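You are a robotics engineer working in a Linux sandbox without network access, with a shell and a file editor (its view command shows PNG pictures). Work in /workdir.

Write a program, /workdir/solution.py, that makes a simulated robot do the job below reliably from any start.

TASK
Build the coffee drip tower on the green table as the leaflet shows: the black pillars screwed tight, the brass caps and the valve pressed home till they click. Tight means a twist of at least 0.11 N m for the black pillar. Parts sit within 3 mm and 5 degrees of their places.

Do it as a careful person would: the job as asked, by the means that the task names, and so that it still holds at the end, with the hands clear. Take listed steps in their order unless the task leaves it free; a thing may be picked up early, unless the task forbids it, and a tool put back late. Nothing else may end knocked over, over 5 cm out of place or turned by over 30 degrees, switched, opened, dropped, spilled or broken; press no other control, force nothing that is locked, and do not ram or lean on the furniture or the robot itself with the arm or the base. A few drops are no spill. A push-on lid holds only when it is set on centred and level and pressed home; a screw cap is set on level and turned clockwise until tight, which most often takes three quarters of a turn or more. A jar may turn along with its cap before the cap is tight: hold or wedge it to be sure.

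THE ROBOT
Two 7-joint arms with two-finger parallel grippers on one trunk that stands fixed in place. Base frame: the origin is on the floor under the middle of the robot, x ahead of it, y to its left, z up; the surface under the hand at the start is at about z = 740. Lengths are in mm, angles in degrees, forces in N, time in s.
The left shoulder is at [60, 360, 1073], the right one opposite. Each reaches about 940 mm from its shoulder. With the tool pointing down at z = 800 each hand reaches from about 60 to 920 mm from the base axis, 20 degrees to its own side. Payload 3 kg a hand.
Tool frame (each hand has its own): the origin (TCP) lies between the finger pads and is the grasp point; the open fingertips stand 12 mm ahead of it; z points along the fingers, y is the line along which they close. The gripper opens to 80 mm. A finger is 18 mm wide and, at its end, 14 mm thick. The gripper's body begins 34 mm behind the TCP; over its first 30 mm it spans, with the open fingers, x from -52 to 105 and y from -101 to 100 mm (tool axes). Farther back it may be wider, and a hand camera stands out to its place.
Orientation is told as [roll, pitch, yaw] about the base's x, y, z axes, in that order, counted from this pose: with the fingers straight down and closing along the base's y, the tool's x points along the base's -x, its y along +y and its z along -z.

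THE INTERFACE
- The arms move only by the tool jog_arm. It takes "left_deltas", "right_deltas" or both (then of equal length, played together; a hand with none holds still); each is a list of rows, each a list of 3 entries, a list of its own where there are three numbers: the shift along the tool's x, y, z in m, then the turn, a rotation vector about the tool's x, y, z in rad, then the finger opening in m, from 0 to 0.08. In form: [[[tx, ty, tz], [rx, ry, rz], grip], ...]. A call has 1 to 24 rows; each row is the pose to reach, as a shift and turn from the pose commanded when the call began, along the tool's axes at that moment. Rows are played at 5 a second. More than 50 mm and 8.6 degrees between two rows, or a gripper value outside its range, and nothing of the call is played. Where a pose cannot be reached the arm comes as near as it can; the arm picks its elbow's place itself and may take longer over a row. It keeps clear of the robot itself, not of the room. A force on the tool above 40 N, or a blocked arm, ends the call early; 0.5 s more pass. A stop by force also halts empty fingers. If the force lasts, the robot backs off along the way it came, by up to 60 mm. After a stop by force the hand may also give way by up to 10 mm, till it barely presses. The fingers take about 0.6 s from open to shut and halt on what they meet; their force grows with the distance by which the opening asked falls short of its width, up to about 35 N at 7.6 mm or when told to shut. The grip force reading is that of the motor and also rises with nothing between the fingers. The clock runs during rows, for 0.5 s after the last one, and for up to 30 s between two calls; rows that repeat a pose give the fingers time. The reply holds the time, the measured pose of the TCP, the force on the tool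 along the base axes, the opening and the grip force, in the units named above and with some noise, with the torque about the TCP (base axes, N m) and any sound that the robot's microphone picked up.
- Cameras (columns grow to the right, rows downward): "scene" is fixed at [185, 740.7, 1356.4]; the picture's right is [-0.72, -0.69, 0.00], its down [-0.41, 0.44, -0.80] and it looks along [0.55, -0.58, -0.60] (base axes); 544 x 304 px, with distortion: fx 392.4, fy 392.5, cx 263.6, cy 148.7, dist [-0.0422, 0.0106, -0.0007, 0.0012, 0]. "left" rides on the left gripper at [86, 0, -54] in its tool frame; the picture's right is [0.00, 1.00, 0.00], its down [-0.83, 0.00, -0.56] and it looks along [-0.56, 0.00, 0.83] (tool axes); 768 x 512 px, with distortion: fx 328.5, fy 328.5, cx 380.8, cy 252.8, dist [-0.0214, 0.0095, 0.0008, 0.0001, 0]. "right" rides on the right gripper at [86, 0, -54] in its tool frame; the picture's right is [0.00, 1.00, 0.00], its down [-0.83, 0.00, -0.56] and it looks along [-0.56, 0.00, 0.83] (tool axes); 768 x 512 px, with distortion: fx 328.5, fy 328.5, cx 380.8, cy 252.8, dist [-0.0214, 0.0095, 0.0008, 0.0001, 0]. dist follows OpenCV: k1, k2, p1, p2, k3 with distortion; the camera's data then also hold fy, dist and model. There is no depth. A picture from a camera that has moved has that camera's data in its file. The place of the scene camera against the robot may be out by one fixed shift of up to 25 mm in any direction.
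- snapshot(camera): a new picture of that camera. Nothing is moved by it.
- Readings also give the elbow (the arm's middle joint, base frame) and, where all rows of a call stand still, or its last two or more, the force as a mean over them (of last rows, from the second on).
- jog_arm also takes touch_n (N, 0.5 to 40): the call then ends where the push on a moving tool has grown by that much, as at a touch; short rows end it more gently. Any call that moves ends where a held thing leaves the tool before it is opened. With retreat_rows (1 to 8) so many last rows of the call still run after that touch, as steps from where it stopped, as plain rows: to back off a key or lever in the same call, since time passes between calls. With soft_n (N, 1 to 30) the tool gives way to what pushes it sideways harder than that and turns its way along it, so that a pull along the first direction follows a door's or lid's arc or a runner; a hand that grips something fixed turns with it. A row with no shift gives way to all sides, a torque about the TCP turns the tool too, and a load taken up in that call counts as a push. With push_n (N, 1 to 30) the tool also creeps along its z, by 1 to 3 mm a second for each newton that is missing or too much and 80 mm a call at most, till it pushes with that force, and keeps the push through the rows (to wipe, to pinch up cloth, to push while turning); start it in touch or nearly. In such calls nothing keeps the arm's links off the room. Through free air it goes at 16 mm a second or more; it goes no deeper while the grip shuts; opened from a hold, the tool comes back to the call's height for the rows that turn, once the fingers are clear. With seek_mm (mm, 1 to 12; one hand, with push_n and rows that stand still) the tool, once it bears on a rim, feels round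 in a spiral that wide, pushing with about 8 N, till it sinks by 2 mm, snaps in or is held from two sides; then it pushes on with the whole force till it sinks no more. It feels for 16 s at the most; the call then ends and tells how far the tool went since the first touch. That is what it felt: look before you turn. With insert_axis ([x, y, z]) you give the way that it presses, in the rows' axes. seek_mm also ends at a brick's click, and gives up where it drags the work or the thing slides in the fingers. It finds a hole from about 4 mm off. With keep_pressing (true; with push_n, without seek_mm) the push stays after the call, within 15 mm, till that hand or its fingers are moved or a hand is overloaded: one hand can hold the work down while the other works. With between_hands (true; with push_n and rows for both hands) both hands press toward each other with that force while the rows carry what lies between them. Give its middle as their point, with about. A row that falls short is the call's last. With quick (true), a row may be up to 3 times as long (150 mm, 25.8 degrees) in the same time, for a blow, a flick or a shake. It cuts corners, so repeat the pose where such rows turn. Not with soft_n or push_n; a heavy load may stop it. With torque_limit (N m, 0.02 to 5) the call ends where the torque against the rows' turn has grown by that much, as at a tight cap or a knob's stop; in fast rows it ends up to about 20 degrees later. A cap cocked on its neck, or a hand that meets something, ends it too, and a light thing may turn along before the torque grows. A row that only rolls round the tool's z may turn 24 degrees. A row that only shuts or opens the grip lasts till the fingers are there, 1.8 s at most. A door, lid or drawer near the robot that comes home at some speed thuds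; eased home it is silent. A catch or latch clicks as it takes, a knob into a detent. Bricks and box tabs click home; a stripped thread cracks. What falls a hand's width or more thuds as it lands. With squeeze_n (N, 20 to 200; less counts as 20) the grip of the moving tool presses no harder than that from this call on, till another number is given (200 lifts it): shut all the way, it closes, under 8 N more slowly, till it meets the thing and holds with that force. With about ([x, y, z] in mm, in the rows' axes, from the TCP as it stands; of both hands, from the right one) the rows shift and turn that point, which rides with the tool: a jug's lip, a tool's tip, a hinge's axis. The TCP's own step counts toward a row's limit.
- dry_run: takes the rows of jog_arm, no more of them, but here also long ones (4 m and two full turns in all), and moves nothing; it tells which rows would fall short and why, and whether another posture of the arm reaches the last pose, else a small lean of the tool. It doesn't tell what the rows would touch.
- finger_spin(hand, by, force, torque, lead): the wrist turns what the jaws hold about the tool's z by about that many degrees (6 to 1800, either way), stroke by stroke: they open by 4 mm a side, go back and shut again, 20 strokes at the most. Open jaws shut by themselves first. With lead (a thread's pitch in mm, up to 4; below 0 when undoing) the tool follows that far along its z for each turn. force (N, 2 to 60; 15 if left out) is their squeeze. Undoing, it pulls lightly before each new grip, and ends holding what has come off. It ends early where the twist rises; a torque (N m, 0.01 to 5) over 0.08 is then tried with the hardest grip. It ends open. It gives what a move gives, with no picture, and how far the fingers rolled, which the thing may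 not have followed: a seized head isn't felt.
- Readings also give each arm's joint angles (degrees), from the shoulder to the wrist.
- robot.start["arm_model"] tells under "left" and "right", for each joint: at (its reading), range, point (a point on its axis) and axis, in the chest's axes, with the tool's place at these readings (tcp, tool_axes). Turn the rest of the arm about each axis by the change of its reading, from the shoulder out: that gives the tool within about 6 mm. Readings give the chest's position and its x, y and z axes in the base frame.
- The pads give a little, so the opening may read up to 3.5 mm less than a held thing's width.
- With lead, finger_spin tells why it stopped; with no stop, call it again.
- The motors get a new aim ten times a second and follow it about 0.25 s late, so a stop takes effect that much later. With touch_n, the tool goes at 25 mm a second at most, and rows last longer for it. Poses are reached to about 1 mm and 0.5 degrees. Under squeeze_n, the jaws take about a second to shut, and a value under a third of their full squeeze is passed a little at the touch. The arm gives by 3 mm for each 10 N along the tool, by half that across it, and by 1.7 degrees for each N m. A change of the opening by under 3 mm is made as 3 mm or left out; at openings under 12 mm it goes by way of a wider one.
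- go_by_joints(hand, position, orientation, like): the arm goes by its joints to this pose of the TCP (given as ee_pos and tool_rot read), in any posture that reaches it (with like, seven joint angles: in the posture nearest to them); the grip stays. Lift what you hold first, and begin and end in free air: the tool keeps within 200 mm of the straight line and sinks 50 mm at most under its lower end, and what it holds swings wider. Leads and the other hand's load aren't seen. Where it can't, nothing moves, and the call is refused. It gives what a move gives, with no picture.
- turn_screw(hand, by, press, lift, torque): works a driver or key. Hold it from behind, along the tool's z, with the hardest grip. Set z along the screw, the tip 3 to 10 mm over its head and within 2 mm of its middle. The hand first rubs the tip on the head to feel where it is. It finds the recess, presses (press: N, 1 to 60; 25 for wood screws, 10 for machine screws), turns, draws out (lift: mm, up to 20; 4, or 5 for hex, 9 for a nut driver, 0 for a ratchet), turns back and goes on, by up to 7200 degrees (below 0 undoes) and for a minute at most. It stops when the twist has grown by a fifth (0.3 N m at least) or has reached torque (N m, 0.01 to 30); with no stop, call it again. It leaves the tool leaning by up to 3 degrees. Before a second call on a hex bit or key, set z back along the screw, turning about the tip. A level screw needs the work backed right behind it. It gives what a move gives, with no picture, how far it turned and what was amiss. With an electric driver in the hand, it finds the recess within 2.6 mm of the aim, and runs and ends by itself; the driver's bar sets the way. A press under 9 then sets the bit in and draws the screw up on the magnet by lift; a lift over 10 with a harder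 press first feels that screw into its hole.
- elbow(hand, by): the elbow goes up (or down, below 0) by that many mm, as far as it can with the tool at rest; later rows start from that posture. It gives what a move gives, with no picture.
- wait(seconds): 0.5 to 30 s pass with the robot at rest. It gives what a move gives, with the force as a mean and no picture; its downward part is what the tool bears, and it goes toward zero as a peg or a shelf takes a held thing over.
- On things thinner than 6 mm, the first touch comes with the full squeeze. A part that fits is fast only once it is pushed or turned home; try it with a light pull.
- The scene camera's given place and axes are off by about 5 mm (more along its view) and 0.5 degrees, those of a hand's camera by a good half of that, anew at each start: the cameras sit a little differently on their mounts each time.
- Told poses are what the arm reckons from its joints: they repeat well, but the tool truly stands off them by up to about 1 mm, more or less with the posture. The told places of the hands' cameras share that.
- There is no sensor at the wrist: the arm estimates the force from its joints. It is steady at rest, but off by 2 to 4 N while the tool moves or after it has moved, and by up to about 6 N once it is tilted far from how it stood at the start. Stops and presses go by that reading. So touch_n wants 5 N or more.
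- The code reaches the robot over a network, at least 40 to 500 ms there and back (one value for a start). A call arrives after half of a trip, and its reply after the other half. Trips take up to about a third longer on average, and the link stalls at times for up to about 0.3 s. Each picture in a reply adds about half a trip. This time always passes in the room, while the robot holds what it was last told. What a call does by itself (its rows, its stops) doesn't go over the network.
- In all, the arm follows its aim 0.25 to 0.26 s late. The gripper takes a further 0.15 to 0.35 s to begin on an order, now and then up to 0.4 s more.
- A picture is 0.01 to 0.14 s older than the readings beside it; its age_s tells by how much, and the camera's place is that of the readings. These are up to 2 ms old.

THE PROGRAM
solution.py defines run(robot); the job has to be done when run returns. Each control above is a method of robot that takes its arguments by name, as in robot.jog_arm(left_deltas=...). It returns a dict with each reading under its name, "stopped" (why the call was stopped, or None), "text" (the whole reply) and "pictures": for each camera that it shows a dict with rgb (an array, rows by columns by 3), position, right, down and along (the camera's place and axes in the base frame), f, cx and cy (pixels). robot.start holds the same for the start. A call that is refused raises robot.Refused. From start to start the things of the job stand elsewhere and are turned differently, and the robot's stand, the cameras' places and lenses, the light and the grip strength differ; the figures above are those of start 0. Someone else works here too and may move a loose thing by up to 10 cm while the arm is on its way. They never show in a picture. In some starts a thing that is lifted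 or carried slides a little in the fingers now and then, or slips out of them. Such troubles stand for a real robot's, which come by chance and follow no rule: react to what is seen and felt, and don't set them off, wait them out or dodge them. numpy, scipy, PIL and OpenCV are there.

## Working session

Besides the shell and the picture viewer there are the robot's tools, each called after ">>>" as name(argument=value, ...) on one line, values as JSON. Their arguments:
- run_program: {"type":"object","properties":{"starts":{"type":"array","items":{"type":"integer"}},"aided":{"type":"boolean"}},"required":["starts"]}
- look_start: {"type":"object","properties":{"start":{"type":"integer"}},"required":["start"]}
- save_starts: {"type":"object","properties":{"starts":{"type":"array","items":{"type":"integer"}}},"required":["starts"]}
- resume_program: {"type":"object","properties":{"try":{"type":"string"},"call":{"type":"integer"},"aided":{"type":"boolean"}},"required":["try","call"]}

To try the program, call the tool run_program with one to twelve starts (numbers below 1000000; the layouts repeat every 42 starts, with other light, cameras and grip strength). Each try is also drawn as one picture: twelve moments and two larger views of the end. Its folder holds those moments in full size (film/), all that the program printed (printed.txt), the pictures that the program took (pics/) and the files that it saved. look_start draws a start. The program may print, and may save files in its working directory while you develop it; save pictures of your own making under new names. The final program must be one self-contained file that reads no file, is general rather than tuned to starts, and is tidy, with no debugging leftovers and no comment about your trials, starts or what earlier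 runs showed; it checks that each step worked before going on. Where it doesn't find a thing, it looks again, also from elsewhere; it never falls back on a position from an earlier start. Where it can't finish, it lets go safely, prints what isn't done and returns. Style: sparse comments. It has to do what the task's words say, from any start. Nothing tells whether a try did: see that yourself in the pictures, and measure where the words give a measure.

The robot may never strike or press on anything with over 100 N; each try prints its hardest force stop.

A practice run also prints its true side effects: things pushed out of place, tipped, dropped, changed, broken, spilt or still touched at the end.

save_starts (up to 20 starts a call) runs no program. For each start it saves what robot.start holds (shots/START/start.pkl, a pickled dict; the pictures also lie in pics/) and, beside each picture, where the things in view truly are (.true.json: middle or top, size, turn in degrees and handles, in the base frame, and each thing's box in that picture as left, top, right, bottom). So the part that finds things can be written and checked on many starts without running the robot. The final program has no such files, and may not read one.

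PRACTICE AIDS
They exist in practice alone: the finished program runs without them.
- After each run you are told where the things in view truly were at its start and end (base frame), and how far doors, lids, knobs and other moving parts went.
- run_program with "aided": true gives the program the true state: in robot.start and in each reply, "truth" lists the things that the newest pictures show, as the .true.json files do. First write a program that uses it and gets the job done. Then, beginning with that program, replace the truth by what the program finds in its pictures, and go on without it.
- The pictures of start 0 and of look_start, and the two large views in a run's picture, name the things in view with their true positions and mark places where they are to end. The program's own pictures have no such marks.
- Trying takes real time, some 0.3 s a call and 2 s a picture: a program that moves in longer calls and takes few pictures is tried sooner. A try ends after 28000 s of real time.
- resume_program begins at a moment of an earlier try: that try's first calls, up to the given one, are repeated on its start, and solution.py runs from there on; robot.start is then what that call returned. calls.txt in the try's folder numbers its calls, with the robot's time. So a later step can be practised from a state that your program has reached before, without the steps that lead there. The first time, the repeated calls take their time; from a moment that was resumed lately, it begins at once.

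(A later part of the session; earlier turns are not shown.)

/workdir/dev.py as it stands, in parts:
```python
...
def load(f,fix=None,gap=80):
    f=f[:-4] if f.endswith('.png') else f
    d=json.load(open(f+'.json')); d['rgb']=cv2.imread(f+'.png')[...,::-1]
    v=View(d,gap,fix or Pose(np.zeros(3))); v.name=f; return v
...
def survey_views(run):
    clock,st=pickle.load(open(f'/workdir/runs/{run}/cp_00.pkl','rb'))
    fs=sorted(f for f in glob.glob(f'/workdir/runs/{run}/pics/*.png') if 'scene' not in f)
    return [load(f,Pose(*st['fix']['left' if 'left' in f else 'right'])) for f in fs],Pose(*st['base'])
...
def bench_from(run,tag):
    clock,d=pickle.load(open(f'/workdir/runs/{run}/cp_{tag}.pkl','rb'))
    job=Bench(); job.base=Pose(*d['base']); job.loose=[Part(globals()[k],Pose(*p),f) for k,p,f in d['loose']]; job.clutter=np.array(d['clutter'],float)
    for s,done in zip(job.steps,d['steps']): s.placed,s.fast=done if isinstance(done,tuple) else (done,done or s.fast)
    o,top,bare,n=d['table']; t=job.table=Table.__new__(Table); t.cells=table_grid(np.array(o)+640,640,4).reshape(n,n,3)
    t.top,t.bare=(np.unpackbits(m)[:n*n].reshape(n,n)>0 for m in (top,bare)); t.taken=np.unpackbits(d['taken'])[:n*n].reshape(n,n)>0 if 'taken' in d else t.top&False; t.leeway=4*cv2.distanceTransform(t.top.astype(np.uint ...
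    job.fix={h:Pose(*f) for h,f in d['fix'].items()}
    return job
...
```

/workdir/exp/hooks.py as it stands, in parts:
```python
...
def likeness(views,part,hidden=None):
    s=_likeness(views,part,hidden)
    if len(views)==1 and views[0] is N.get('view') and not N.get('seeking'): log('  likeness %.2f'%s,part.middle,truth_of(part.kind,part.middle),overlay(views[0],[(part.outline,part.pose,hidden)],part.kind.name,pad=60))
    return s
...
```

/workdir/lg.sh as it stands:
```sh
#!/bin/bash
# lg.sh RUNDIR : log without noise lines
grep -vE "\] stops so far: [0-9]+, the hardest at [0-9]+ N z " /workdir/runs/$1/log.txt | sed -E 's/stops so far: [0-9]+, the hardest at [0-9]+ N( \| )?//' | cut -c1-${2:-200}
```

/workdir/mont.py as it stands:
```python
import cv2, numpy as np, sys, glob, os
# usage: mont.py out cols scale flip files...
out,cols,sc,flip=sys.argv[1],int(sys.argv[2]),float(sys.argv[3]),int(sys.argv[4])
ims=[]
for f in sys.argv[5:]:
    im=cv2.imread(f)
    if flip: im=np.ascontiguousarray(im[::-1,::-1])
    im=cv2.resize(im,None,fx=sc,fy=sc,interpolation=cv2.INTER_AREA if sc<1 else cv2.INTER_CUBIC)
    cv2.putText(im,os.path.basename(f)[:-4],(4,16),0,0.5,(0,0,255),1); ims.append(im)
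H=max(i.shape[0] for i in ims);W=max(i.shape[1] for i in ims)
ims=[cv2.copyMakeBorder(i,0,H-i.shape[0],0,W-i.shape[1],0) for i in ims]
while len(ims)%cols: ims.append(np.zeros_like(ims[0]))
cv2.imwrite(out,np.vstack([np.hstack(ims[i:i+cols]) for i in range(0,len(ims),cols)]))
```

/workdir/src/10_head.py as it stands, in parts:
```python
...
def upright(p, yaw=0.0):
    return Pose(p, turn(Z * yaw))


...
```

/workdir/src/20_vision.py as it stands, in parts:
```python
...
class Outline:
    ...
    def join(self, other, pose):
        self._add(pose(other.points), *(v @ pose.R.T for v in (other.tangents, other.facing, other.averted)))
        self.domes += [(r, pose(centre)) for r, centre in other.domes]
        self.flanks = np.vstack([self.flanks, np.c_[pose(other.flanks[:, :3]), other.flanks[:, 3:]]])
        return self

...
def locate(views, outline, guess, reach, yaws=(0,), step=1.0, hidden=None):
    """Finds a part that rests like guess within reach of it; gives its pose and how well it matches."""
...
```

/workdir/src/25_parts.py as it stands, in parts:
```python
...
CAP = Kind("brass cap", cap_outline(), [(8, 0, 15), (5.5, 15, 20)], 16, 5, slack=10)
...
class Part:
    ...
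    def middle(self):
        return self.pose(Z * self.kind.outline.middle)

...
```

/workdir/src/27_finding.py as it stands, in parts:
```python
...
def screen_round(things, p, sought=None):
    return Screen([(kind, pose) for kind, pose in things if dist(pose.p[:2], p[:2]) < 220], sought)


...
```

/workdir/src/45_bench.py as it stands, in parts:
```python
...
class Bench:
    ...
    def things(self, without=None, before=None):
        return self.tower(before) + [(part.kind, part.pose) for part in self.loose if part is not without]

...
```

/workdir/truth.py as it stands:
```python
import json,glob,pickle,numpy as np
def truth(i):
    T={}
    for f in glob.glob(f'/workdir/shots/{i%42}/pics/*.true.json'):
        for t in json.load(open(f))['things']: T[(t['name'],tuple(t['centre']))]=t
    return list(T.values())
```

```bash
cd /workdir && cat src/45_bench.py; cat exp/hooks.py exp/e7.py
```

```text
# ---------------------------------------------------------------- what stands where, and how to move it

class Step:
    """A part's place on the base; it engages over the last entry mm, guided by the parts of these steps."""

    def __init__(self, kind, z, entry, guides, post=None):
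        self.kind, self.entry, self.guides = kind, entry, guides
        self.seat = upright([*((0, 0) if post is None else POSTS[post]), z])
        self.rise = {CARAFE: 130, FILTER: 80, VALVE: 90, CAP: 25}.get(kind, entry + 35)
        self.placed, self.fast = kind is BASE, kind not in (BLACK, CAP, VALVE)

    @property
    def done(self):
        return self.placed and self.fast


def leaflet():
    base = Step(BASE, 0, 0, [])
    black = [Step(BLACK, 23, 11, [base], k) for k in range(3)]
    carafe = Step(CARAFE, 23, 6, [base] + black)
    low = Step(RING, 123, 24, black)
    glass = Step(GLASS, 115, 18, [low])
    inside = [Step(FILTER, 119, 9, [glass]), Step(SPREADER, 176, 7, [glass])]
    beech = [Step(BEECH, 133, 14, [low, black[k]], k) for k in range(3)]
    high = Step(RING, 233, 19, beech)
    caps = [Step(CAP, 243, 9, [beech[k]], k) for k in range(3)]
    tank = Step(TANK, 225, 18, [high])
    valve = Step(VALVE, 216, 12, [tank])
    return [base, *black, carafe, low, glass, *inside, *beech, high, *caps, tank, valve, Step(COVER, 296, 38, [tank, valve])]


def outline_of(steps):
    outline = Outline()
    for step in steps:
        outline.join(BLACK.plain if step.kind is BLACK else step.kind.outline, step.seat)
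    return outline


def alike(pose, period):
    return [pose @ upright([0, 0, 0], a) for a in range(0, 360, period or 15)]


def fitting_holds(part):
    """The holds in which the part can go upright into its place, each with a cost."""
    kind = part.kind
    if part.lying and kind is CAP:
        return [(hold_lying(part, lean, 0, 15), (lean + 40) / 5) for lean in (-40, -34, -28)]
    if part.lying:
        slants = [(hold, cost, angle_between(hold.axis, -Z)) for hold, cost in carrying_holds(part)]
        return [(hold, cost / 2 + slant / 15) for hold, cost, slant in slants
                if slant < (56 if kind is VALVE else 66) and hold.inv().p[2] > kind.height / 2]
    leans = (0,) if kind in (BLACK, FILTER) else (0, 6, 12, -10, 20, -20, 28, -30, -38)
    return [(hold_on(kind, lean, side), (lean / 15) ** 2) for lean in leans for side in ((1, -1) if kind is RING else (0,))]


def carrying_holds(part):
    """The holds in which the part can be moved on the table."""
    kind, leans = part.kind, (0, 10, -10, 20, -20, 28, -28, 35, -35, 42, -42, 49, -49)
    if part.lying and kind is CAP:
        return [(hold_lying(part, lean, yaw, 15 if lean <= -28 and yaw == 0 else 10, aside),
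                 (lean / 15) ** 2 + (1 + 3 * abs(heading(yaw)[1])) * (yaw % 180 > 0) + abs(aside) / 2)
                for lean in leans for yaw in range(0, 360, 15) for aside in (0, 4, -4)]
    if part.lying:
        places = {VALVE: (105,), FILTER: (46,), CARAFE: (58,), GLASS: (54, 44), TANK: (64, 52)}.get(kind, (84, 72, 55, 35, 15))
        holds = [(hold_lying(part, lean, yaw, along, above=above), (lean / 25) ** 2 + (places[0] - along) / 20 + above)
                 for lean in leans for yaw in (0, 180) for along in places
                 for above in ((0, 6, 12) if kind in (BLACK, BEECH) else (0,))]
        return [(hold, cost) for hold, cost in holds if fits_hand(kind, hold)]
    deeper = {FILTER: 3, SPREADER: 7, COVER: 7}.get(kind, 0)
    return [(hold_on(kind, lean, side, deeper), (lean / 15) ** 2) for lean in leans for side in ((1, -1) if kind is RING else (0,))]


def easiest(room, hand, poses, hold, gap, rise):
    back = hold.inv()
    return min(((awkwardness(room, hand, pose @ back, gap, rise), pose) for pose in poses), key=lambda option: option[0])


Transfer = collections.namedtuple("Transfer", "cost hand part hold start end")
NO_TRANSFER = Transfer(math.inf, None, None, None, None, None)


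def by_cost(transfers):
    return sorted((transfer for transfer in transfers if transfer.cost < math.inf), key=lambda transfer: transfer.cost)


def cheapest(transfers):
    return (by_cost(transfers) + [NO_TRANSFER])[0]


def with_pick(room, part, transfers, spare=0.0):
    """Adds to each transfer how to take the part; keeps those that cost at most spare more than the best."""
    starts = [part.pose] if part.lying else alike(part.pose, part.kind.period)
    found, least = [], math.inf
    for transfer in by_cost(transfers):
        if transfer.cost < least + spare:
            cost, start = easiest(room, transfer.hand, starts, transfer.hold, span(part.kind, transfer.hold) + part.kind.slack, 60)
            found.append(transfer._replace(cost=transfer.cost + cost, part=part, start=start))
            least = min(least, found[-1].cost)
    return [transfer for transfer in by_cost(found) if transfer.cost <= least + spare]


def with_put(room, transfer, ends, gap, rise):
    cost, end = easiest(room, transfer.hand, ends, transfer.hold, gap, rise)
    return transfer._replace(cost=transfer.cost + cost, end=end)


def either_hand(part, holds):
    return [Transfer(cost, hand, part, hold, None, None) for hand in HANDS for hold, cost in holds]


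def picks(room, part, spare=0.0, holds=carrying_holds):
    return with_pick(room, part, either_hand(part, holds(part)), spare)


def toppled(part):
    return part.lying and part.kind not in (CAP, VALVE)


class Bench:
    def __init__(self):
        self.steps = leaflet()
        self.base = self.table = None
        self.loose, self.failed = [], []
        self.clutter = np.zeros((0, 3))

    def tower(self, before=None):
        """The parts of the tower as it is, or as it will be when that step is due."""
        built = [step for step in self.steps if step.placed] if before is None else self.steps[:self.steps.index(before)]
        return [(step.kind, self.base @ step.seat) for step in built if self.base]

    def things(self, without=None, before=None):
        return self.tower(before) + [(part.kind, part.pose) for part in self.loose if part is not without]

    def room(self, things):
        return Room(np.vstack([self.clutter] + [pose(kind.skin) for kind, pose in things]), self.failed)

    def missing(self, kind):
        return sum(step.kind is kind and not step.placed for step in self.steps) - sum(part.kind is kind for part in self.loose)

    def take_stock(self, views, middle, reach, dropped):
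        """Looks for the missing parts in these views; tells whether all are known now."""
        spots, ledges = self.table.spots(middle, reach, 2.5), None
        if dropped:
            spots = spots[~self.table.at(self.table.taken, spots)]
            plates = cKDTree(self.clutter).query(spots + Z * 12, distance_upper_bound=11)[0] < 11
            ledges = [spots[plates] + Z * 12, spots[np.linalg.norm(spots - self.base.p, axis=1) < BASE.radius] + Z * 23]
        for kind in LOOKS:
            if self.missing(kind) > 0:
                self.loose += find_parts(views, kind, spots, self.missing(kind), self.things(), ledges)
        return not any(self.missing(kind) for kind in LOOKS)

    def map_clutter(self, views):
        rack = find_rack(views, self.loose)
        self.clutter = self.table.clutter(self.things())
        if rack:
            outside = (abs(rack.inv()(self.clutter)[:, :2] - RACK_MIDDLE) > RACK_SIZE / 2 + 20).any(1)
            self.clutter = np.vstack([self.clutter[outside], rack(rack_skin())])

    def free_spots(self, room, part):
        """Bare places near the robot with most room round them."""
        spots = self.table.spots((550, self.base.p[1]), 420, 30)
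        spots = spots[(abs(spots[:, 0] - 560) < 165) & self.table.at(self.table.bare, spots) & (self.table.at(self.table.leeway, spots) > 70)]
        gaps = np.array([np.hypot(*(room.points[:, :2] - p[:2]).T).min() for p in spots])
        merit = 200 + np.minimum(gaps, 120) - 0.1 * np.hypot(*(spots - [520, 0, 0])[:, :2].T) \
            + 0.3 * np.minimum(np.hypot(*(spots - self.base.p)[:, :2].T), 260)
        return peaks(spots, merit * (gaps > 25 + (part.kind.height / 2 if part.lying else part.kind.radius)), 100, 6)

    def ways_in(self, step, part, room):
        kind, ways = step.kind, either_hand(part, fitting_holds(part))
        seats = alike((self.base @ step.seat).shifted(Z * 22 * (kind is FILTER)), 120 if kind is RING else 0)
        return ways if toppled(part) else [with_put(room, way, seats, kind.width + kind.leave, step.rise) for way in ways]

    def direct(self, step, part):
        room = self.room(self.things(part))
        return NO_TRANSFER if toppled(part) else cheapest(with_pick(room, part, self.ways_in(step, part, room)))

    def shifting(self, step, part, holds, rest):
        """A transfer to a spot where the part rests as rest does at the origin, and from where it can be taken on."""
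        now, then, kind = self.room(self.things(part)), self.room(self.things(part, step)), part.kind
        taken, model = picks(now, part, 8, holds)[:24], Part(kind, rest, 0)
        rests = [Part(kind, upright(spot, yaw) @ rest) for spot in self.free_spots(then, model)
                 for yaw in (range(0, 360, 30) if model.lying else (0,))]
        ways = by_cost(self.ways_in(step, model, then))[:30] if taken else []
        best = NO_TRANSFER
        for onward in by_cost(cheapest(with_pick(then, rest, ways)) for rest in rests):
            ends = [onward.part.pose] if model.lying else alike(onward.part.pose, 120 if kind is RING else 0)
            if kind is FILTER and part.lying and not model.lying:
                ends = [end @ Pose(Z * 8, turn(Y * tip)) for end in ends for tip in (26, -26)]
            for transfer in taken:
                if transfer.cost + onward.cost + 1 < best.cost:
                    transfer = transfer._replace(cost=transfer.cost + onward.cost)
                    best = cheapest([best, with_put(now, transfer, ends, span(kind, transfer.hold) + 8, 50)])
        return best

    def staging(self, step, part):
        """A transfer to a better spot on the table; a toppled part is stood up there if it can be."""
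        raised = self.shifting(step, part, fitting_holds, upright(np.zeros(3))) if toppled(part) else NO_TRANSFER
        return raised if raised.cost < 30 else cheapest([raised, self.shifting(step, part, carrying_holds, part.at_origin)])

    def last_step(self, kind):
        return [step for step in self.steps if step.kind is kind][-1]

    def unblocking(self, part):
        """A transfer that clears another loose part out of the way to this one."""
        for way in picks(self.room(self.tower()), part, 3)[:1]:
            grasp, gap = way.start @ way.hold.inv(), span(part.kind, way.hold) + part.kind.slack
            costs = [(awkwardness(Room(other.pose(other.kind.skin)), way.hand, grasp, gap, 60), other) for other in self.loose if other is not part]
            for cost, other in sorted(costs, key=lambda item: -item[0]):
                if cost > min(c for c, _ in costs) + 3:
                    transfer = self.staging(self.last_step(other.kind), other)
                    if transfer.part:
                        return transfer
        return NO_TRANSFER

    def walled_in(self, part, after):
        """Whether the part has to be moved before this step, because the step makes it much harder to take."""
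        due = self.last_step(part.kind)
        if self.steps.index(due) <= self.steps.index(after):
            return False
        if part.ease is None:
            part.ease = [cheapest(picks(self.room(self.tower(step)), part)).cost for step in (None, due)]
        now, later = part.ease
        if later <= now + 3:
            return False
        return cheapest(picks(self.room(self.tower(self.steps[self.steps.index(after) + 1])), part)).cost > now + 2

    def aside(self, step, part):
        transfer = self.staging(step, part)
        return transfer if transfer.part else self.unblocking(part)

    def plan(self, step):
        """The next transfer toward this step, and whether it ends in the step's place."""
        for part in sorted(self.loose, key=toppled, reverse=True):
            if toppled(part) or part.kind is CAP and part.floor > TABLE + 5 or self.walled_in(part, step):
                transfer = self.aside(step if part.kind is step.kind else self.last_step(part.kind), part)
                if transfer.part:
                    return transfer, False
        parts = [part for part in self.loose if part.kind is step.kind]
        direct = cheapest(self.direct(step, part) for part in parts)
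        staged = cheapest(self.staging(step, part) for part in parts) if direct.cost > 14 else NO_TRANSFER
        if direct.cost < staged.cost + 3:
            return direct, True
        for transfer in itertools.chain([staged], map(self.unblocking, parts)):
            if transfer.part:
                return transfer, False
        raise Trouble("no way to take and place the " + step.kind.name)


def hook(name):
    def deco(f):
        old=getattr(Job,name)
        setattr(Job,name,lambda self,*a,**k:f(old,self,*a,**k))
    return deco
D=lambda g:'%.0f/%.0f'%(wrap(bearing(g.R[:,1])-90),np.degrees(np.arcsin(-g.R[2,0])))
@hook('plan')
def _(old,self,step):
    t=time.process_time(); r=old(self,step); (cost,hand,part,hold,start,end),final=r
    log('PLAN',part.kind.name,hand,'cost %.1f'%cost,'pick',part.middle,D(start@hold.inv()),'put' if final else 'stage %s'%end.p,D(end@hold.inv()),'%.1fs'%(time.process_time()-t)); return r
_likeness=likeness
def likeness(views,part,hidden=None):
    s=_likeness(views,part,hidden)
    if len(views)==1 and views[0] is N.get('view') and not N.get('seeking'): log('  likeness %.2f'%s,part.middle,truth_of(part.kind,part.middle),overlay(views[0],[(part.outline,part.pose,hidden)],part.kind.name,pad=60))
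    return s
@hook('seek')
def _(old,self,step):
    N['seeking']=True; log('SEEK',self.lost_near)
    try: old(self,step)
    finally: N['seeking']=False
@hook('refresh')
def _(old,self,views):
    L=list(self.loose); b=self.base; old(self,views); log('  refresh',len(views),'base',self.base.p[:2]-b.p[:2],'%.1f'%(self.base.yaw-b.yaw),'forgot',[(p.kind.name,p.middle) for p in L if p not in self.loose])
@hook('find_in_seat')
def _(old,self,views,step):
    n=len(self.loose); old(self,views,step); log('  in seat',step.placed,[(p.middle,p.pose.axis) for p in self.loose[n:]])
@hook('fasten')
def _(old,self,step):
    log('FASTEN',step.kind.name); old(self,step)
@hook('take')
def _(old,self,arm,part,hold):
    p0=part.pose; old(self,arm,part,hold); log('  took: moved',part.pose.p-p0.p,'gap',arm.gap,'hold',relative(arm.hold,hold))
@hook('take_stock')
def _(old,self,views,middle,reach,dropped):
    n=len(self.loose); r=old(self,views,middle,reach,dropped); log('  stock',len(views),r,[(p.kind.name,np.round(p.middle).tolist(),round(angle_between(p.pose.axis,Z)),round(p.score,2))+((truth_of(p.kind,p.middle),) if dropped else ()) for p in self.loose[n:]]); return r
@hook('check_hold')
def _(old,self,arm,view):
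    h0=arm.hold; s=old(self,arm,view); k=arm.part.kind
    tag=overlay(view,[(arm.part.outline,view.tool@arm.hold,None)],'hold'); P=view.tool@arm.hold
    pickle.dump((k.name,h0.p,h0.R,arm.fix.p,arm.fix.R,arm.gap,N['clock'],arm.name,N.get('truth')),open('%s_hold.pkl'%tag,'wb'))
    log('  hold',relative(arm.hold,h0),'score %.2f gap %.1f'%(s,arm.gap),P(Z*k.outline.middle),'tilt %.1f'%angle_between(P.axis,Z),truth_of(k,arm.pose.p),tag); return s
@hook('check_tower')
def _(old,self,arm,view,step):
    try: r=old(self,arm,view,step)
    except Trouble: r=None; raise
    finally:
        hid=self.screen(arm,self.base.p); g=(r or self.base@step.seat)@step.seat.inv(); built=self.built()
        items=[(built,g,hid)]+([(arm.part.kind.outline,view.tool@arm.hold,None)] if arm.part else [])
        log('  tower',self.base.p[:2],'%.1f'%self.base.yaw,'guides',g.p[:2]-self.base.p[:2],'%.1f'%(g.yaw-self.base.yaw),'score %.2f %.2f'%(match([view],built,g,hidden=hid)[0],match([view],outline_of(step.guides),g,hidden=hid)[0]),overlay(view,items,step.kind.name,size=700))
    return r
@hook('insert')
def _(old,self,arm,step,end):
    s=old(self,arm,step,end); log('  inserted: short %.1f'%s); return s
@hook('check_seat')
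def _(old,self,arm,step):
    s=(0,0)
    try: s=old(self,arm,step)
    finally: p=(self.base@step.seat); log('  seat %.2f'%s[0],s[1],'base',self.base.p[:2],'%.1f'%self.base.yaw,truth_of(step.kind,p.p),overlay(N['view'],[(step.kind.outline,p,screen_round(self.things(),p.p))],'seat',pad=60))
@hook('travel')
def _(old,self,arm,goal):
    try: old(self,arm,goal)
    except Trouble as e:
        P=Posture(arm.name,goal); log('  travel failed',e,arm.pose.p,goal.p,turn_of(arm.pose.R.T@goal.R),arm.state[arm.name+'_joint angles'],'model',np.round([P.span,P.bend,P.roll,P.spin]),P.elbow,arm.state[arm.name+'_elbow']); raise
@hook('advance')
def _(old,self,step):
    try: old(self,step)
    except Trouble as e: log('!! TROUBLE',e); raise
    N['n']=N.get('n',0)+1; checkpoint(self,'%02d'%N['n'])
@hook('survey')
def _(old,self,pictures):
    old(self,pictures); checkpoint(self,'00')
@hook('take')
def _(old,self,arm,part,hold):
    old(self,arm,part,hold)
    D=globals().get('DROP')
    if D and D[0][0] in part.kind.name:
        _,xy,up,tip=D.pop(0); now=arm.pose@arm.hold
        if xy=='seat':
            step=[s for s in self.steps if not s.done][0]; R=(N['plan'].end).R; p=(self.base@step.seat).p+[tip,0,up]
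        else:
            R=turn(X*tip)@now.R; p=np.array([*(np.array(xy[1:])+self.base.p[:2] if xy[0]=='b' else xy),TABLE+up])
        self.travel(arm,(Pose(p,R)@arm.hold.inv()).shifted(Z*50)); arm.lift(-50,shift=10)
        arm.grip(arm.gap+14); arm.lift(45); arm.grip(0); log('DROPPED',part.kind.name,p); self.check_grip(arm)
@hook('plan')
def _(old,self,step):
    r=old(self,step); N['plan']=r[0]; return r
def run(robot):
    job=Job(robot)
    try:
        if 'STATES' in globals():
            state=STATES[min(STATES,key=lambda c:abs(c-robot.start['clock']))]; restore(job,state); globals().update(STEPS=state['STEPS'],DROP=state['DROP'])
        else:
            job.survey(robot.start['pictures'])
        n=0
        for step in job.steps:
            n+=not step.done
            if n>globals().get('STEPS',99): break
            job.do(step)
        job.wind_up()
        print('finished',job.arms['left'].state['clock'],[s.done for s in job.steps].count(True))
    except Trouble as e: print('TROUBLE',e,[s.done for s in job.steps].count(True))
    except Exception: print(traceback.format_exc()[-900:])
```

```bash
cd /workdir && ./lg.sh 031_start9 200 | grep -n "" | sed -n '/PLAN brass/,$p' | head -50
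```

```text
133:PLAN brass cap right cost 13.4 pick [ 695.6 -149.   748. ] 74/0 stage [405.  186.5 749.9] 120/0 8.9s
134:  likeness 0.83 [ 694.9 -148.4  748. ] T[695.0, -149.0, 748.0] tilt 101 d052
135:  took: moved [-0.8  0.6  0. ] gap 15.0 hold [ 0.2 -0.  -0. ] [0. 0. 0.]
136:    [jog_arm right 903s] touch z 752.6 F [ 1.  -2.6  3.2] gap 15.0
137:== checkpoint 14 clock 906.9 wall 981
138:PLAN brass cap right cost 11.0 pick [400.  195.1 748. ] 120/-34 put 121/67 0.5s
139:  likeness 0.78 [400.1 195.6 748. ] T[401.0, 195.0, 748.0] tilt 100 d053
140:  took: moved [0.1 0.5 0. ] gap 14.4 hold [0.1 0.  0.3] [0. 0. 0.]
141:  hold [ 0.  -0.4  0.7] [ 0.1 -2.3 -0.1] score 0.81 gap 14.4 [ 635.7    3.5 1017.9] tilt 2.4 T[637.0, 3.0, 1017.0] tilt 1 d054
142:  tower [581.3  15.1] -13.6 guides [-0.5 -0.1] 0.0 score 0.54 0.60 d055
143:    [jog_arm right 929s] touch z 1008.5 F [-1.  -1.5  1.1] gap 14.4
144:  hold [-0.  -0.1  0.1] [ 0.  -0.1  0.1] score 0.83 gap 14.4 [ 636.5    1.6 1018.6] tilt 0.2 T[637.0, 1.0, 1018.0] tilt 2 d056
145:  tower [581.3  15.1] -13.6 guides [-1.   0.8] 0.0 score 0.59 0.68 d057
146:    [jog_arm right 934s] touch z 1008.6 F [-1.4  0.4  3.5] gap 14.7
147:  hold [0.  0.1 0.1] [-0.  -0.2  0.1] score 0.82 gap 14.7 [ 636.5    1.2 1018.4] tilt 0.4 T[637.0, 0.0, 1018.0] tilt 1 d058
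148:  tower [581.3  15.1] -13.6 guides [-0.8  0.5] -0.0 score 0.59 0.69 d059
149:    [jog_arm right 941s] touch z 1001.1 F [-0.5  0.3  4. ] gap 14.7
150:  inserted: short 1.8
151:    [jog_arm right 944s] heard: snap | touch z 996.7 F [-2.5 -0.4  1.6] gap 14.7
152:  seat 0.78 [ 0.1 -1.1] base [581.3  15.1] -13.6 T[637.0, 2.0, 994.0] tilt 0 d060
153:== checkpoint 15 clock 947.9 wall 1048
154:PLAN brass cap right cost 18.9 pick [ 629.3 -192.1  748. ] 26/-0 stage [400.  205.1 749.9] 165/-0 3.2s
155:  likeness 0.68 [ 629.8 -194.4  748. ] T[512.0, -387.0, 748.0] tilt 100 d061
156:!! TROUBLE the brass cap has moved
157:PLAN brass cap right cost 14.3 pick [ 629.8 -194.4  748. ] 28/-0 stage [395.  323.8 749.9] 120/-0 2.8s
158:  likeness 0.67 [ 629.6 -194.8  748. ] T[512.0, -387.0, 748.0] tilt 100 d062
159:  took: moved [-0.3 -0.1  0. ] gap 15.0 hold [-0.6 -0.  -0.9] [0. 0. 0.]
160:    [jog_arm right 984s] touch z 752.4 F [-2.2  0.2  1.9] gap 15.0
161:== checkpoint 16 clock 987.7 wall 1091
162:PLAN brass cap left cost 11.1 pick [400.  315.1 748. ] -60/-34 put -149/67 0.3s
163:  likeness 0.54 [402. 317. 748.] T[637.0, 2.0, 994.0] tilt 0 d063
164:  took: moved [  1.9 -15.3   0. ] gap 14.4 hold [-0.3 -0.   0.2] [0. 0. 0.]
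165:  hold [-7.2 -0.3 12.8] [  0.1 -21.9   0.2] score 0.52 gap 14.4 [ 550.9   62.5 1022.9] tilt 21.8 T[637.0, 2.0, 994.0] tilt 0 d064
166:  tower [581.3  15.1] -13.6 guides [-0.4 -0.4] 0.0 score 0.58 0.73 d065
167:!! TROUBLE the brass cap has tipped in the fingers
168:!! TROUBLE the brass cap did not come down on the table
169:!! TROUBLE the brass cap did not come down on the table
170:!! TROUBLE the brass cap did not come down on the table
171:!! TROUBLE the brass cap did not come down on the table
172:!! TROUBLE the brass cap did not come down on the table
173:!! TROUBLE the brass cap did not come down on the table
174:!! TROUBLE the brass cap did not come down on the table
175:!! TROUBLE the brass cap did not come down on the table
176:!! TROUBLE the brass cap did not come down on the table
```

```bash
cd /workdir && ls runs/031_start9/d06* && python3 mont.py tmp/m.jpg 3 1.0 0 runs/031_start9/d053*.jpg runs/031_start9/d063*.jpg runs/031_start9/d064*.jpg
```

```text
runs/031_start9/d060_seat.jpg
runs/031_start9/d061_brass_cap.jpg
runs/031_start9/d062_brass_cap.jpg
runs/031_start9/d063_brass_cap.jpg
runs/031_start9/d064_hold.jpg
runs/031_start9/d064_hold.pkl
runs/031_start9/d065_brass_cap.jpg
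```

View /workdir/tmp/m.jpg

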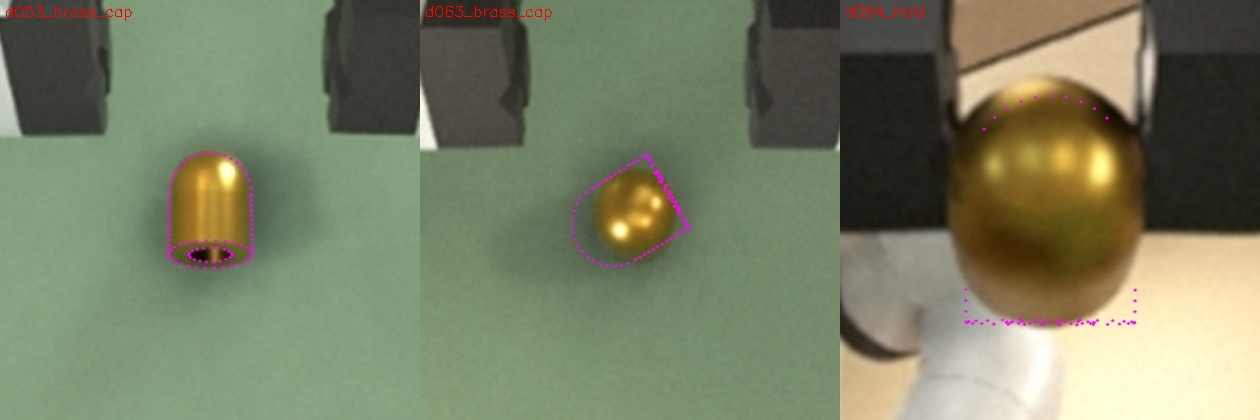

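```bash
cd /workdir && python3 mont.py tmp/m.jpg 3 1.0 0 runs/031_start9/d052*.jpg runs/031_start9/d061*.jpg runs/031_start9/d062*.jpg; grep -n "stock" runs/031_start9/log.txt | cut -c1-1200; python3 - <<'E'
import json,glob
for f in glob.glob('shots/9/**/*.true.json',recursive=True)[:1]:
    d=json.load(open(f))
    for t in (d if isinstance(d,list) else d.get('things',d)):
        if 'cap' in str(t).lower(): print(t)
E
```

```text
1:  stock 14 True [('walnut ring', [452.0, 202.0, 745.0], 0, 0.82), ('walnut ring', [675.0, 193.0, 745.0], 0, 0.81), ('black pillar', [487.0, -178.0, 814.0], 0, 0.76), ('black pillar', [515.0, -225.0, 814.0], 0, 0.65), ('black pillar', [543.0, -273.0, 814.0], 0, 0.58), ('beech pillar', [548.0, -142.0, 811.0], 0, 0.76), ('beech pillar', [603.0, -237.0, 811.0], 0, 0.7), ('beech pillar', [576.0, -190.0, 811.0], 0, 0.69), ('carafe', [494.0, 338.0, 774.0], 0, 0.66), ('drip tank', [733.0, 320.0, 779.0], 0, 0.61), ('tank cover', [781.0, -155.0, 749.0], 0, 0.85), ('stem filter', [760.0, -40.0, 766.0], 0, 0.72), ('drip spreader', [730.0, 77.0, 748.0], 0, 0.62), ('grounds glass', [627.0, 332.0, 774.0], 0, 0.51), ('drip valve', [538.0, -334.0, 812.0], 0, 0.73), ('brass cap', [696.0, -149.0, 748.0], 101, 0.77), ('brass cap', [511.0, -386.0, 748.0], 101, 0.64), ('brass cap', [629.0, -192.0, 748.0], 101, 0.61)]
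87:  stock 3 True [('drip spreader', [415.0, -56.0, 748.0], 0, 0.73, 'T[414.0, -56.0, 748.0] tilt 0')]
{'name': 'brass cap', 'centre': [695.0, -149.0, 748.0], 'size': [16.0, 16.0, 20.0], 'yaw': 73.0, 'tilt': 101, 'foot_top_z': [738.0, 758.0], 'box': [261, 90, 269, 98]}
{'name': 'brass cap', 'centre': [512.0, -387.0, 748.0], 'size': [16.0, 16.0, 20.0], 'yaw': -93.0, 'tilt': 101, 'foot_top_z': [735.0, 760.0], 'box': [342, 60, 349, 65]}
```

View /workdir/tmp/m.jpg

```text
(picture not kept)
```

```bash
cd /workdir; cat dev.py | sed -n 1,80p; cat tmp/t3.py; ls runs | tr '\n' ' '
```

```text
import glob,json,os,sys,pickle,time
sys.path.append("/workdir")
exec(''.join(open(f).read() for f in sorted(glob.glob('/workdir/src/*.py'))))
np.set_printoptions(precision=2,suppress=True,linewidth=170)
def fix_of(c): return Pose(c[:3],Rotation.from_rotvec(c[3:]).as_matrix())
def load(f,fix=None,gap=80):
    f=f[:-4] if f.endswith('.png') else f
    d=json.load(open(f+'.json')); d['rgb']=cv2.imread(f+'.png')[...,::-1]
    v=View(d,gap,fix or Pose(np.zeros(3))); v.name=f; return v
def L0(run,n):
    f=glob.glob(f'/workdir/runs/{run}_start0/pics/{n}_*.png')[0]; h='left' if 'left' in f else 'right'
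    return load(f,fix_of(np.load(f'/workdir/tmp/cal0_{h}.npy')))
def show(view,outline,pose,size=360,hidden=None,pad=12,text=''):
    _,px,n=trace(view,outline,pose,hidden)
    if not len(px): px=view.project(pose.p[None])
    c=(px.min(0)+px.max(0))/2; w=(px.max(0)-px.min(0)).max()+2*pad; s=size/w
    M=np.array([[-s,0,size/2+s*c[0]],[0,-s,size/2+s*c[1]]])
    im=cv2.warpAffine(np.ascontiguousarray(view.rgb[...,::-1]),M,(size,size),flags=cv2.INTER_CUBIC)
    for p in px@M[:,:2].T+M[:,2]: cv2.circle(im,(int(p[0]*8),int(p[1]*8)),8,(255,0,255),-1,cv2.LINE_AA,3)
    cv2.putText(im,text,(3,12),0,0.42,(0,0,255),1)
    return im
def sheet(ims,cols,out='/workdir/tmp/m.png'):
    ims=list(ims); H=max(i.shape[0] for i in ims);W=max(i.shape[1] for i in ims)
    ims=[cv2.copyMakeBorder(i,0,H-i.shape[0],0,W-i.shape[1],0) for i in ims]
    while len(ims)%cols: ims.append(np.zeros_like(ims[0]))
    cv2.imwrite(out,np.vstack([np.hstack(ims[i:i+cols]) for i in range(0,len(ims),cols)]))
def survey_views(run):
    clock,st=pickle.load(open(f'/workdir/runs/{run}/cp_00.pkl','rb'))
    fs=sorted(f for f in glob.glob(f'/workdir/runs/{run}/pics/*.png') if 'scene' not in f)
    return [load(f,Pose(*st['fix']['left' if 'left' in f else 'right'])) for f in fs],Pose(*st['base'])
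def ortho(views,middle,reach=520,step=2,z=TABLE):
    g=table_grid(middle,reach,step); g[:,2]=z; n=int(len(g)**.5)
    st=[]
    for v in views:
        px=v.project(g); c=v.pick(v.rgb,px).astype(np.float32); c[~v.sees(px)]=np.nan; st.append(c)
    import warnings
    with warnings.catch_warnings():
        warnings.simplefilter('ignore'); m=np.nan_to_num(np.nanmedian(st,0))
    return np.ascontiguousarray(m.reshape(n,n,3)[::-1,::-1,::-1].astype(np.uint8)),g,n
def bench_from(run,tag):
    clock,d=pickle.load(open(f'/workdir/runs/{run}/cp_{tag}.pkl','rb'))
    job=Bench(); job.base=Pose(*d['base']); job.loose=[Part(globals()[k],Pose(*p),f) for k,p,f in d['loose']]; job.clutter=np.array(d['clutter'],float)
    for s,done in zip(job.steps,d['steps']): s.placed,s.fast=done if isinstance(done,tuple) else (done,done or s.fast)
    o,top,bare,n=d['table']; t=job.table=Table.__new__(Table); t.cells=table_grid(np.array(o)+640,640,4).reshape(n,n,3)
    t.top,t.bare=(np.unpackbits(m)[:n*n].reshape(n,n)>0 for m in (top,bare)); t.taken=np.unpackbits(d['taken'])[:n*n].reshape(n,n)>0 if 'taken' in d else t.top&False; t.leeway=4*cv2.distanceTransform(t.top.astype(np.uint8),cv2.DIST_L2,3)
    job.fix={h:Pose(*f) for h,f in d['fix'].items()}
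    return job
def pic(run,n,job,gap=80):
    f=glob.glob(f'/workdir/runs/{run}/pics/{n:03d}_*.png')[0]
    return load(f,job.fix['left' if 'left' in f else 'right'],gap)

def holds_of(run,only=''):
    """yields (tag, kind, hold before, view, bench, truth, try number) for each check_hold of a run"""
    import re
    d=f'/workdir/runs/{run}'; fs=sorted(f for f in glob.glob(d+'/pics/*.png') if '000_' not in f); cp='00'; i=0; n=0; K={k.name:k for k in LOOKS}
    for l in open(d+'/log.txt'):
        if l.startswith('== checkpoint'): cp=l.split()[2]
        if l.startswith('PLAN'): n=0
        if l.startswith('  hold'):
            tag=l.split()[-1]; name,hp,hR,fp,fR,gap,clock,hand,truth=pickle.load(open(f'{d}/{tag}_hold.pkl','rb')); n+=1
            est=np.array(re.search(r'gap \S+ \[(.*?)\]',l)[1].split(),float); h=Pose(hp,hR); k=K[name]
            for j in range(i,len(fs)):
                c=json.load(open(fs[j][:-4]+'.json')); tool_=Pose(c['position'],np.array([c[x] for x in('right','down','along')]).T)@Pose(LENS,MOUNT).inv()
                if hand in fs[j] and dist((tool_@h)(Z*k.outline.middle),est)<12: i=j+1; break
            else: continue
            if only in name: yield tag,k,h,load(fs[j],Pose(fp,fR),gap),bench_from(run,cp),truth,n
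exec(open('/workdir/dev.py').read())
from truth import truth
CNT={BLACK:3,BEECH:3,RING:2,CAP:3}; ims=[]
for s in map(int,sys.argv[2:]):
    V,b=survey_views(f'022_start{s}'); T=truth(s); t=time.time(); tb=Table(V,b.p); things=[(BASE,b)]; out=[]
    spots=tb.spots(b.p,560,2.5)
    for kind in LOOKS:
        n=CNT.get(kind,1); F=find_parts(V,kind,spots,n+1,things); o=[]
        things+=[(p.kind,p.pose) for p in F[:n]]
        for p in F:
            tt=[x for x in T if kind.name.split()[-1] in x['name'] and kind.name.split()[0] in x['name']]
            cs=[np.array(x['centre'][:2])-(14.5*heading(x['yaw']+90)[:2] if kind is RING else 0) for x in tt]
            es=[dist(p.middle[:2],q) for q in cs]; e=min(es,default=-1)
            txt='%.2f:%s'%(p.score,'%.1f'%e if 0<=e<6 else '(%d,%d)'%tuple(p.middle[:2]-b.p[:2]))
            if kind is CAP: txt+=' f%d'%p.floor
            o.append(txt)
        out.append(kind.name.split()[-1 if kind not in(BLACK,BEECH) else 0]+' '+' '.join(o)+(' MISSING' if len(F)<n else ' EXTRA' if len(F)>n else ''))
    pickle.dump((b.p,b.R,[(k.name,p.p,p.R) for k,p in things[1:]],tb.__dict__),open(f'tmp/lay{s}.pkl','wb')); C=tb.clutter(things); print(s,'%.0fs'%(time.time()-t),len(C),' | '.join(out))
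    im,g,n=ortho(V,b.p)
    P=lambda p:(int(260-(p[1]-b.p[1])/2),int(260-(p[0]-b.p[0])/2))
    for c in C: cv2.circle(im,P(c),0,(0,255,255) if c[2]<753 else (0,0,255) if c[2]<765 else (255,0,0),-1)
    for k,p in things:
        for c in p(k.skin): cv2.circle(im,P(c),0,(255,0,255),-1)
    ims.append(im)
sheet(ims,5,f'/workdir/tmp/{sys.argv[1]}.png')
004_start0 005_start0 006_start0 007_start0 008_start0 009_start0 010_start0 011_start0 012_start0 013_start0 014_start0 015_start0 016_start0 017_start0 018_start0 019_start0 020_start0 021_start0 022_start10 022_start14 022_start15 022_start17 022_start24 022_start30 022_start34 022_start35 022_start37 022_start4 023_start0 023_start37 024_start14 024_start15 024_start17 024_start30 024_start34 024_start35 025_start30 026_start15 027_start34 028_start34 029_start10 029_start14 029_start24 029_start30 030_start0 030_start1 030_start2 030_start3 030_start4 030_start5 030_start6 030_start7 031_start11 031_start12 031_start13 031_start15 031_start16 031_start18 031_start8 031_start9 
```

```bash
cd /workdir && cat > tmp/t9.py <<'E'
exec(open('/workdir/dev.py').read())
for run in sys.argv[1:]:
    V,b=survey_views(run); V=[v for v in V if '000_' not in v.name][:14]; job=bench_from(run,'00'); o=[]
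    for p in [p for p in job.loose if p.kind is CAP]:
        hid=screen_round(job.things(p),p.middle,CAP)
        s,_=locate(V,CAP.outline,upright([*p.middle[:2],p.floor]),6,hidden=hid)
        o.append('(%d,%d f%d) lying %.2f standing %.2f'%(*p.middle[:2],p.floor,likeness(V,p,hid),likeness(V,Part(CAP,s,p.floor),hid)))
    print(run,' | '.join(o))
E
python3 tmp/t9.py $(cd runs; ls -d 029* 030* 031* 024_start17 024_start34 024_start35 023_start37)
```

```text
023_start37 (451,-236 f740) lying 0.70 standing 0.60 | (564,148 f751) lying 0.66 standing 0.52 | (460,-132 f740) lying 0.64 standing 0.54
024_start17 (482,-290 f740) lying 0.71 standing 0.46 | (588,-443 f740) lying 0.66 standing 0.51 | (746,-363 f740) lying 0.55 standing 0.44
024_start34 (546,118 f740) lying 0.81 standing 0.71 | (555,-205 f740) lying 0.77 standing 0.61 | (793,-196 f740) lying 0.65 standing 0.49
024_start35 (756,-88 f740) lying 0.82 standing 0.63 | (536,-373 f740) lying 0.73 standing 0.65 | (566,-337 f740) lying 0.77 standing 0.59
029_start10 (858,51 f740) lying 0.78 standing 0.57 | (586,-301 f740) lying 0.76 standing 0.50 | (547,-216 f740) lying 0.75 standing 0.74
029_start14 (725,0 f740) lying 0.79 standing 0.70 | (608,53 f740) lying 0.79 standing 0.63 | (648,-253 f740) lying 0.75 standing 0.59
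029_start24 (531,-98 f740) lying 0.78 standing 0.70 | (573,-91 f740) lying 0.74 standing 0.71 | (634,-326 f740) lying 0.66 standing 0.65
029_start30 (562,-132 f740) lying 0.80 standing 0.66 | (894,-130 f740) lying 0.75 standing 0.61 | (790,-226 f740) lying 0.63 standing 0.71
030_start0 (797,-34 f740) lying 0.73 standing 0.56 | (767,-245 f740) lying 0.67 standing 0.51 | (683,-279 f740) lying 0.59 standing 0.48
030_start1 (653,-111 f751) lying 0.77 standing 0.66 | (557,-90 f740) lying 0.70 standing 0.52 | (674,-325 f740) lying 0.64 standing 0.48
030_start2 (545,-153 f740) lying 0.80 standing 0.63 | (469,-48 f740) lying 0.79 standing 0.59 | (490,-139 f740) lying 0.74 standing 0.64
030_start3 (794,-183 f740) lying 0.74 standing 0.64 | (686,-147 f740) lying 0.71 standing 0.57 | (614,-425 f740) lying 0.68 standing 0.54
030_start4 (748,-190 f740) lying 0.80 standing 0.54 | (742,-118 f740) lying 0.75 standing 0.61 | (629,-382 f740) lying 0.71 standing 0.61
030_start5 (524,-59 f740) lying 0.77 standing 0.68 | (689,-282 f740) lying 0.76 standing 0.69 | (694,-132 f751) lying 0.68 standing 0.72
030_start6 (428,51 f740) lying 0.77 standing 0.69 | (573,-185 f740) lying 0.68 standing 0.48 | (435,-43 f740) lying 0.67 standing 0.55
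030_start7 (469,-275 f740) lying 0.77 standing 0.63 | (782,-144 f740) lying 0.70 standing 0.62 | (481,-362 f740) lying 0.68 standing 0.63
031_start11 (484,-123 f740) lying 0.77 standing 0.62 | (698,-304 f740) lying 0.73 standing 0.68 | (516,90 f740) lying 0.72 standing 0.55
031_start12 (462,-27 f740) lying 0.76 standing 0.59 | (707,-46 f740) lying 0.66 standing 0.50 | (685,-102 f740) lying 0.65 standing 0.54
031_start13 (474,-125 f740) lying 0.81 standing 0.63 | (445,-58 f740) lying 0.80 standing 0.64 | (457,-289 f740) lying 0.78 standing 0.59
031_start15 (458,127 f740) lying 0.76 standing 0.66 | (430,256 f740) lying 0.71 standing 0.64 | (435,9 f740) lying 0.69 standing 0.66
031_start16 (457,210 f740) lying 0.74 standing 0.64 | (427,62 f740) lying 0.73 standing 0.59 | (544,-224 f740) lying 0.61 standing 0.56
031_start18 (636,6 f740) lying 0.77 standing 0.62 | (519,-172 f740) lying 0.69 standing 0.57 | (574,-283 f740) lying 0.65 standing 0.52
031_start8 (768,126 f740) lying 0.80 standing 0.68 | (792,-151 f740) lying 0.78 standing 0.66 | (706,-189 f751) lying 0.72 standing 0.61
031_start9 (695,-149 f740) lying 0.77 standing 0.60 | (511,-386 f740) lying 0.64 standing 0.50 | (629,-192 f740) lying 0.61 standing 0.82
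```

```bash
cd /workdir && for r in 029_start30 030_start5 029_start10; do ./lg.sh $r 150 | grep -A1 "PLAN brass" | grep -v "^--" | cut -c1-130; echo; done; python3 - <<'E'
import json,glob,collections
c=collections.Counter()
for s in range(42):
    seen={}
    for f in glob.glob(f'shots/{s}/**/*.true.json',recursive=True):
        d=json.load(open(f))
        for t in (d if isinstance(d,list) else d.get('things',d)):
            if 'cap' in t['name']: seen[tuple(t['centre'])]=t.get('tilt',0)
    for k,v in seen.items():
        c[round(v/5)*5]+=1
        if abs(v-101)>4 or k[2]>750: print(s,k,v)
print(c)
E
```

```text
PLAN brass cap right cost 17.1 pick [ 790.8 -226.2  748. ] 11/-0 stage [425.  113.  749.9] 60/-0 5.5s
  likeness 0.84 [ 791.4 -225.9  748. ] T[895.0, -131.0, 748.0] tilt 101 d059
PLAN brass cap right cost 11.0 pick [430.  121.7 748. ] 60/-34 put 99/67 0.3s
  likeness 0.81 [430.7 120.5 748. ] T[562.0, -133.0, 748.0] tilt 101 d060
PLAN brass cap right cost 17.8 pick [ 562.4 -132.6  748. ] 0/-0 stage [430.  131.6 749.9] 150/-0 3.8s
  likeness 0.85 [ 562.7 -132.5  748. ] T[562.0, -133.0, 748.0] tilt 101 d064
PLAN brass cap left cost 11.0 pick [430.  121.7 748. ] -90/-34 put -111/67 0.3s
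  likeness 0.82 [432.3 119.6 748. ] T[432.0, 119.0, 748.0] tilt 100 d065
PLAN brass cap right cost 25.4 pick [ 894.7 -130.8  748. ] -176/-28 stage [430.  111.7 749.9] 15/-28 1.2s
  likeness 0.77 [ 895.5 -131.3  748. ] T[895.0, -131.0, 748.0] tilt 101 d069
PLAN brass cap right cost 10.9 pick [430.  121.7 748. ] 90/-34 put 129/67 0.1s
  likeness 0.81 [431.7 123.2 748. ] T[432.0, 123.0, 748.0] tilt 100 d070

PLAN brass cap right cost 46.6 pick [ 694.3 -133.   759. ] 158/-49 stage [405.  221.5 749.9] 180/-49 1.4s
  likeness 0.67 [ 691.5 -132.4  759. ] T[693.0, -133.0, 760.0] tilt 100 d009
PLAN brass cap right cost 11.6 pick [400.  230.1 748. ] 120/-34 put 93/67 0.3s
  likeness 0.79 [400.6 232.  748. ] T[402.0, 231.0, 748.0] tilt 100 d071
PLAN brass cap right cost 14.8 pick [524.3 -59.8 748. ] 75/-10 stage [420.  230.1 749.9] 0/-10 6.4s
  likeness 0.86 [524.1 -59.7 748. ] T[524.0, -60.0, 748.0] tilt 101 d075
PLAN brass cap left cost 10.7 pick [430.  230.1 748. ] 0/-34 put -117/67 0.3s
  likeness 0.79 [431.1 230.4 748. ] T[431.0, 232.0, 748.0] tilt 100 d076
PLAN brass cap left cost 10.7 pick [550.  350.1 748. ] 0/-34 put -117/67 0.3s
  likeness 0.79 [550.4 349.6 748. ] T[550.0, 351.0, 748.0] tilt 100 d079
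PLAN brass cap left cost 17.1 pick [800.7 252.9 748. ] 19/-10 stage [425.  -18.2 749.9] -120/-10 4.6s
  likeness 0.84 [799.8 252.6 748. ] T[799.0, 253.0, 748.0] tilt 100 d080
PLAN brass cap left cost 11.7 pick [430.   -9.6 748. ] 60/-34 put -117/67 0.4s
  likeness 0.79 [430.8 -11.4 748. ] T[430.0, -10.0, 748.0] tilt 100 d081
PLAN brass cap left cost 10.7 pick [550.  350.4 748. ] 0/-34 put -117/67 0.3s
  likeness 0.80 [550.6 350.7 748. ] T[551.0, 352.0, 748.0] tilt 100 d084
PLAN brass cap left cost 10.7 pick [550.6 350.7 748. ] -0/-34 put -117/67 0.2s
  likeness 0.78 [550.7 351.1 748. ] T[551.0, 352.0, 748.0] tilt 100 d087
PLAN brass cap left cost 10.7 pick [550.7 351.1 748. ] -0/-34 put -117/67 0.2s
  likeness 0.79 [549.8 350.9 748. ] T[550.0, 352.0, 748.0] tilt 100 d090
PLAN brass cap left cost 10.7 pick [549.8 350.9 748. ] -0/-34 put -117/67 0.2s
  likeness 0.79 [550.5 351.2 748. ] T[550.0, 352.0, 748.0] tilt 100 d093
PLAN brass cap left cost 10.7 pick [550.5 351.2 748. ] -0/-34 put -117/67 0.2s
  likeness 0.79 [550.  350.3 748. ] T[550.0, 351.0, 748.0] tilt 100 d096
PLAN brass cap left cost 10.7 pick [550.  350.3 748. ] -0/-34 put -117/67 0.2s
  likeness 0.79 [549.8 350.8 748. ] T[550.0, 352.0, 748.0] tilt 100 d099
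PLAN brass cap right cost 19.8 pick [ 689.5 -282.7  748. ] -80/-20 stage [390.  110.6 749.9] 150/-20 1.8s
  likeness 0.85 [ 688.6 -282.7  748. ] T[732.0, 99.0, 994.0] tilt 0 d103
PLAN brass cap right cost 11.1 pick [400.  110.6 748. ] 0/-34 put 123/67 0.1s
  likeness 0.79 [398.8 111.1 748. ] T[658.0, 167.0, 995.0] tilt 0 d104

PLAN brass cap left cost 26.1 pick [858.8  51.6 748. ] 166/-28 stage [ 421.4 -295.3  749.9] 60/-28 6.2s
  likeness 0.80 [859.   52.8 748. ] T[858.0, 52.0, 748.0] tilt 101 d001
PLAN brass cap right cost 11.3 pick [ 430.  -300.3  748. ] -30/-34 put 105/67 0.2s
  likeness 0.82 [ 432.1 -300.2  748. ] T[432.0, -300.0, 748.0] tilt 100 d060
PLAN brass cap left cost 13.2 pick [ 586.3 -301.6  748. ] 155/-34 put -120/67 0.1s
  likeness 0.67 [ 586.4 -301.   748. ] T[547.0, -216.0, 748.0] tilt 101 d064
PLAN brass cap right cost 12.9 pick [ 547.9 -216.1  748. ] -75/-28 put 120/73 0.1s
  likeness 0.82 [ 547.8 -216.4  748. ] T[547.0, -216.0, 748.0] tilt 101 d070

1 (654.0, -111.0, 760.0) 100
5 (694.0, -133.0, 760.0) 101
27 (703.0, -312.0, 760.0) 100
28 (530.0, -279.0, 760.0) 100
28 (640.0, -340.0, 760.0) 100
31 (562.0, -379.0, 760.0) 101
33 (528.0, -175.0, 760.0) 101
36 (594.0, -303.0, 760.0) 101
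37 (565.0, 149.0, 758.0) 100
Counter({100: 83})
```

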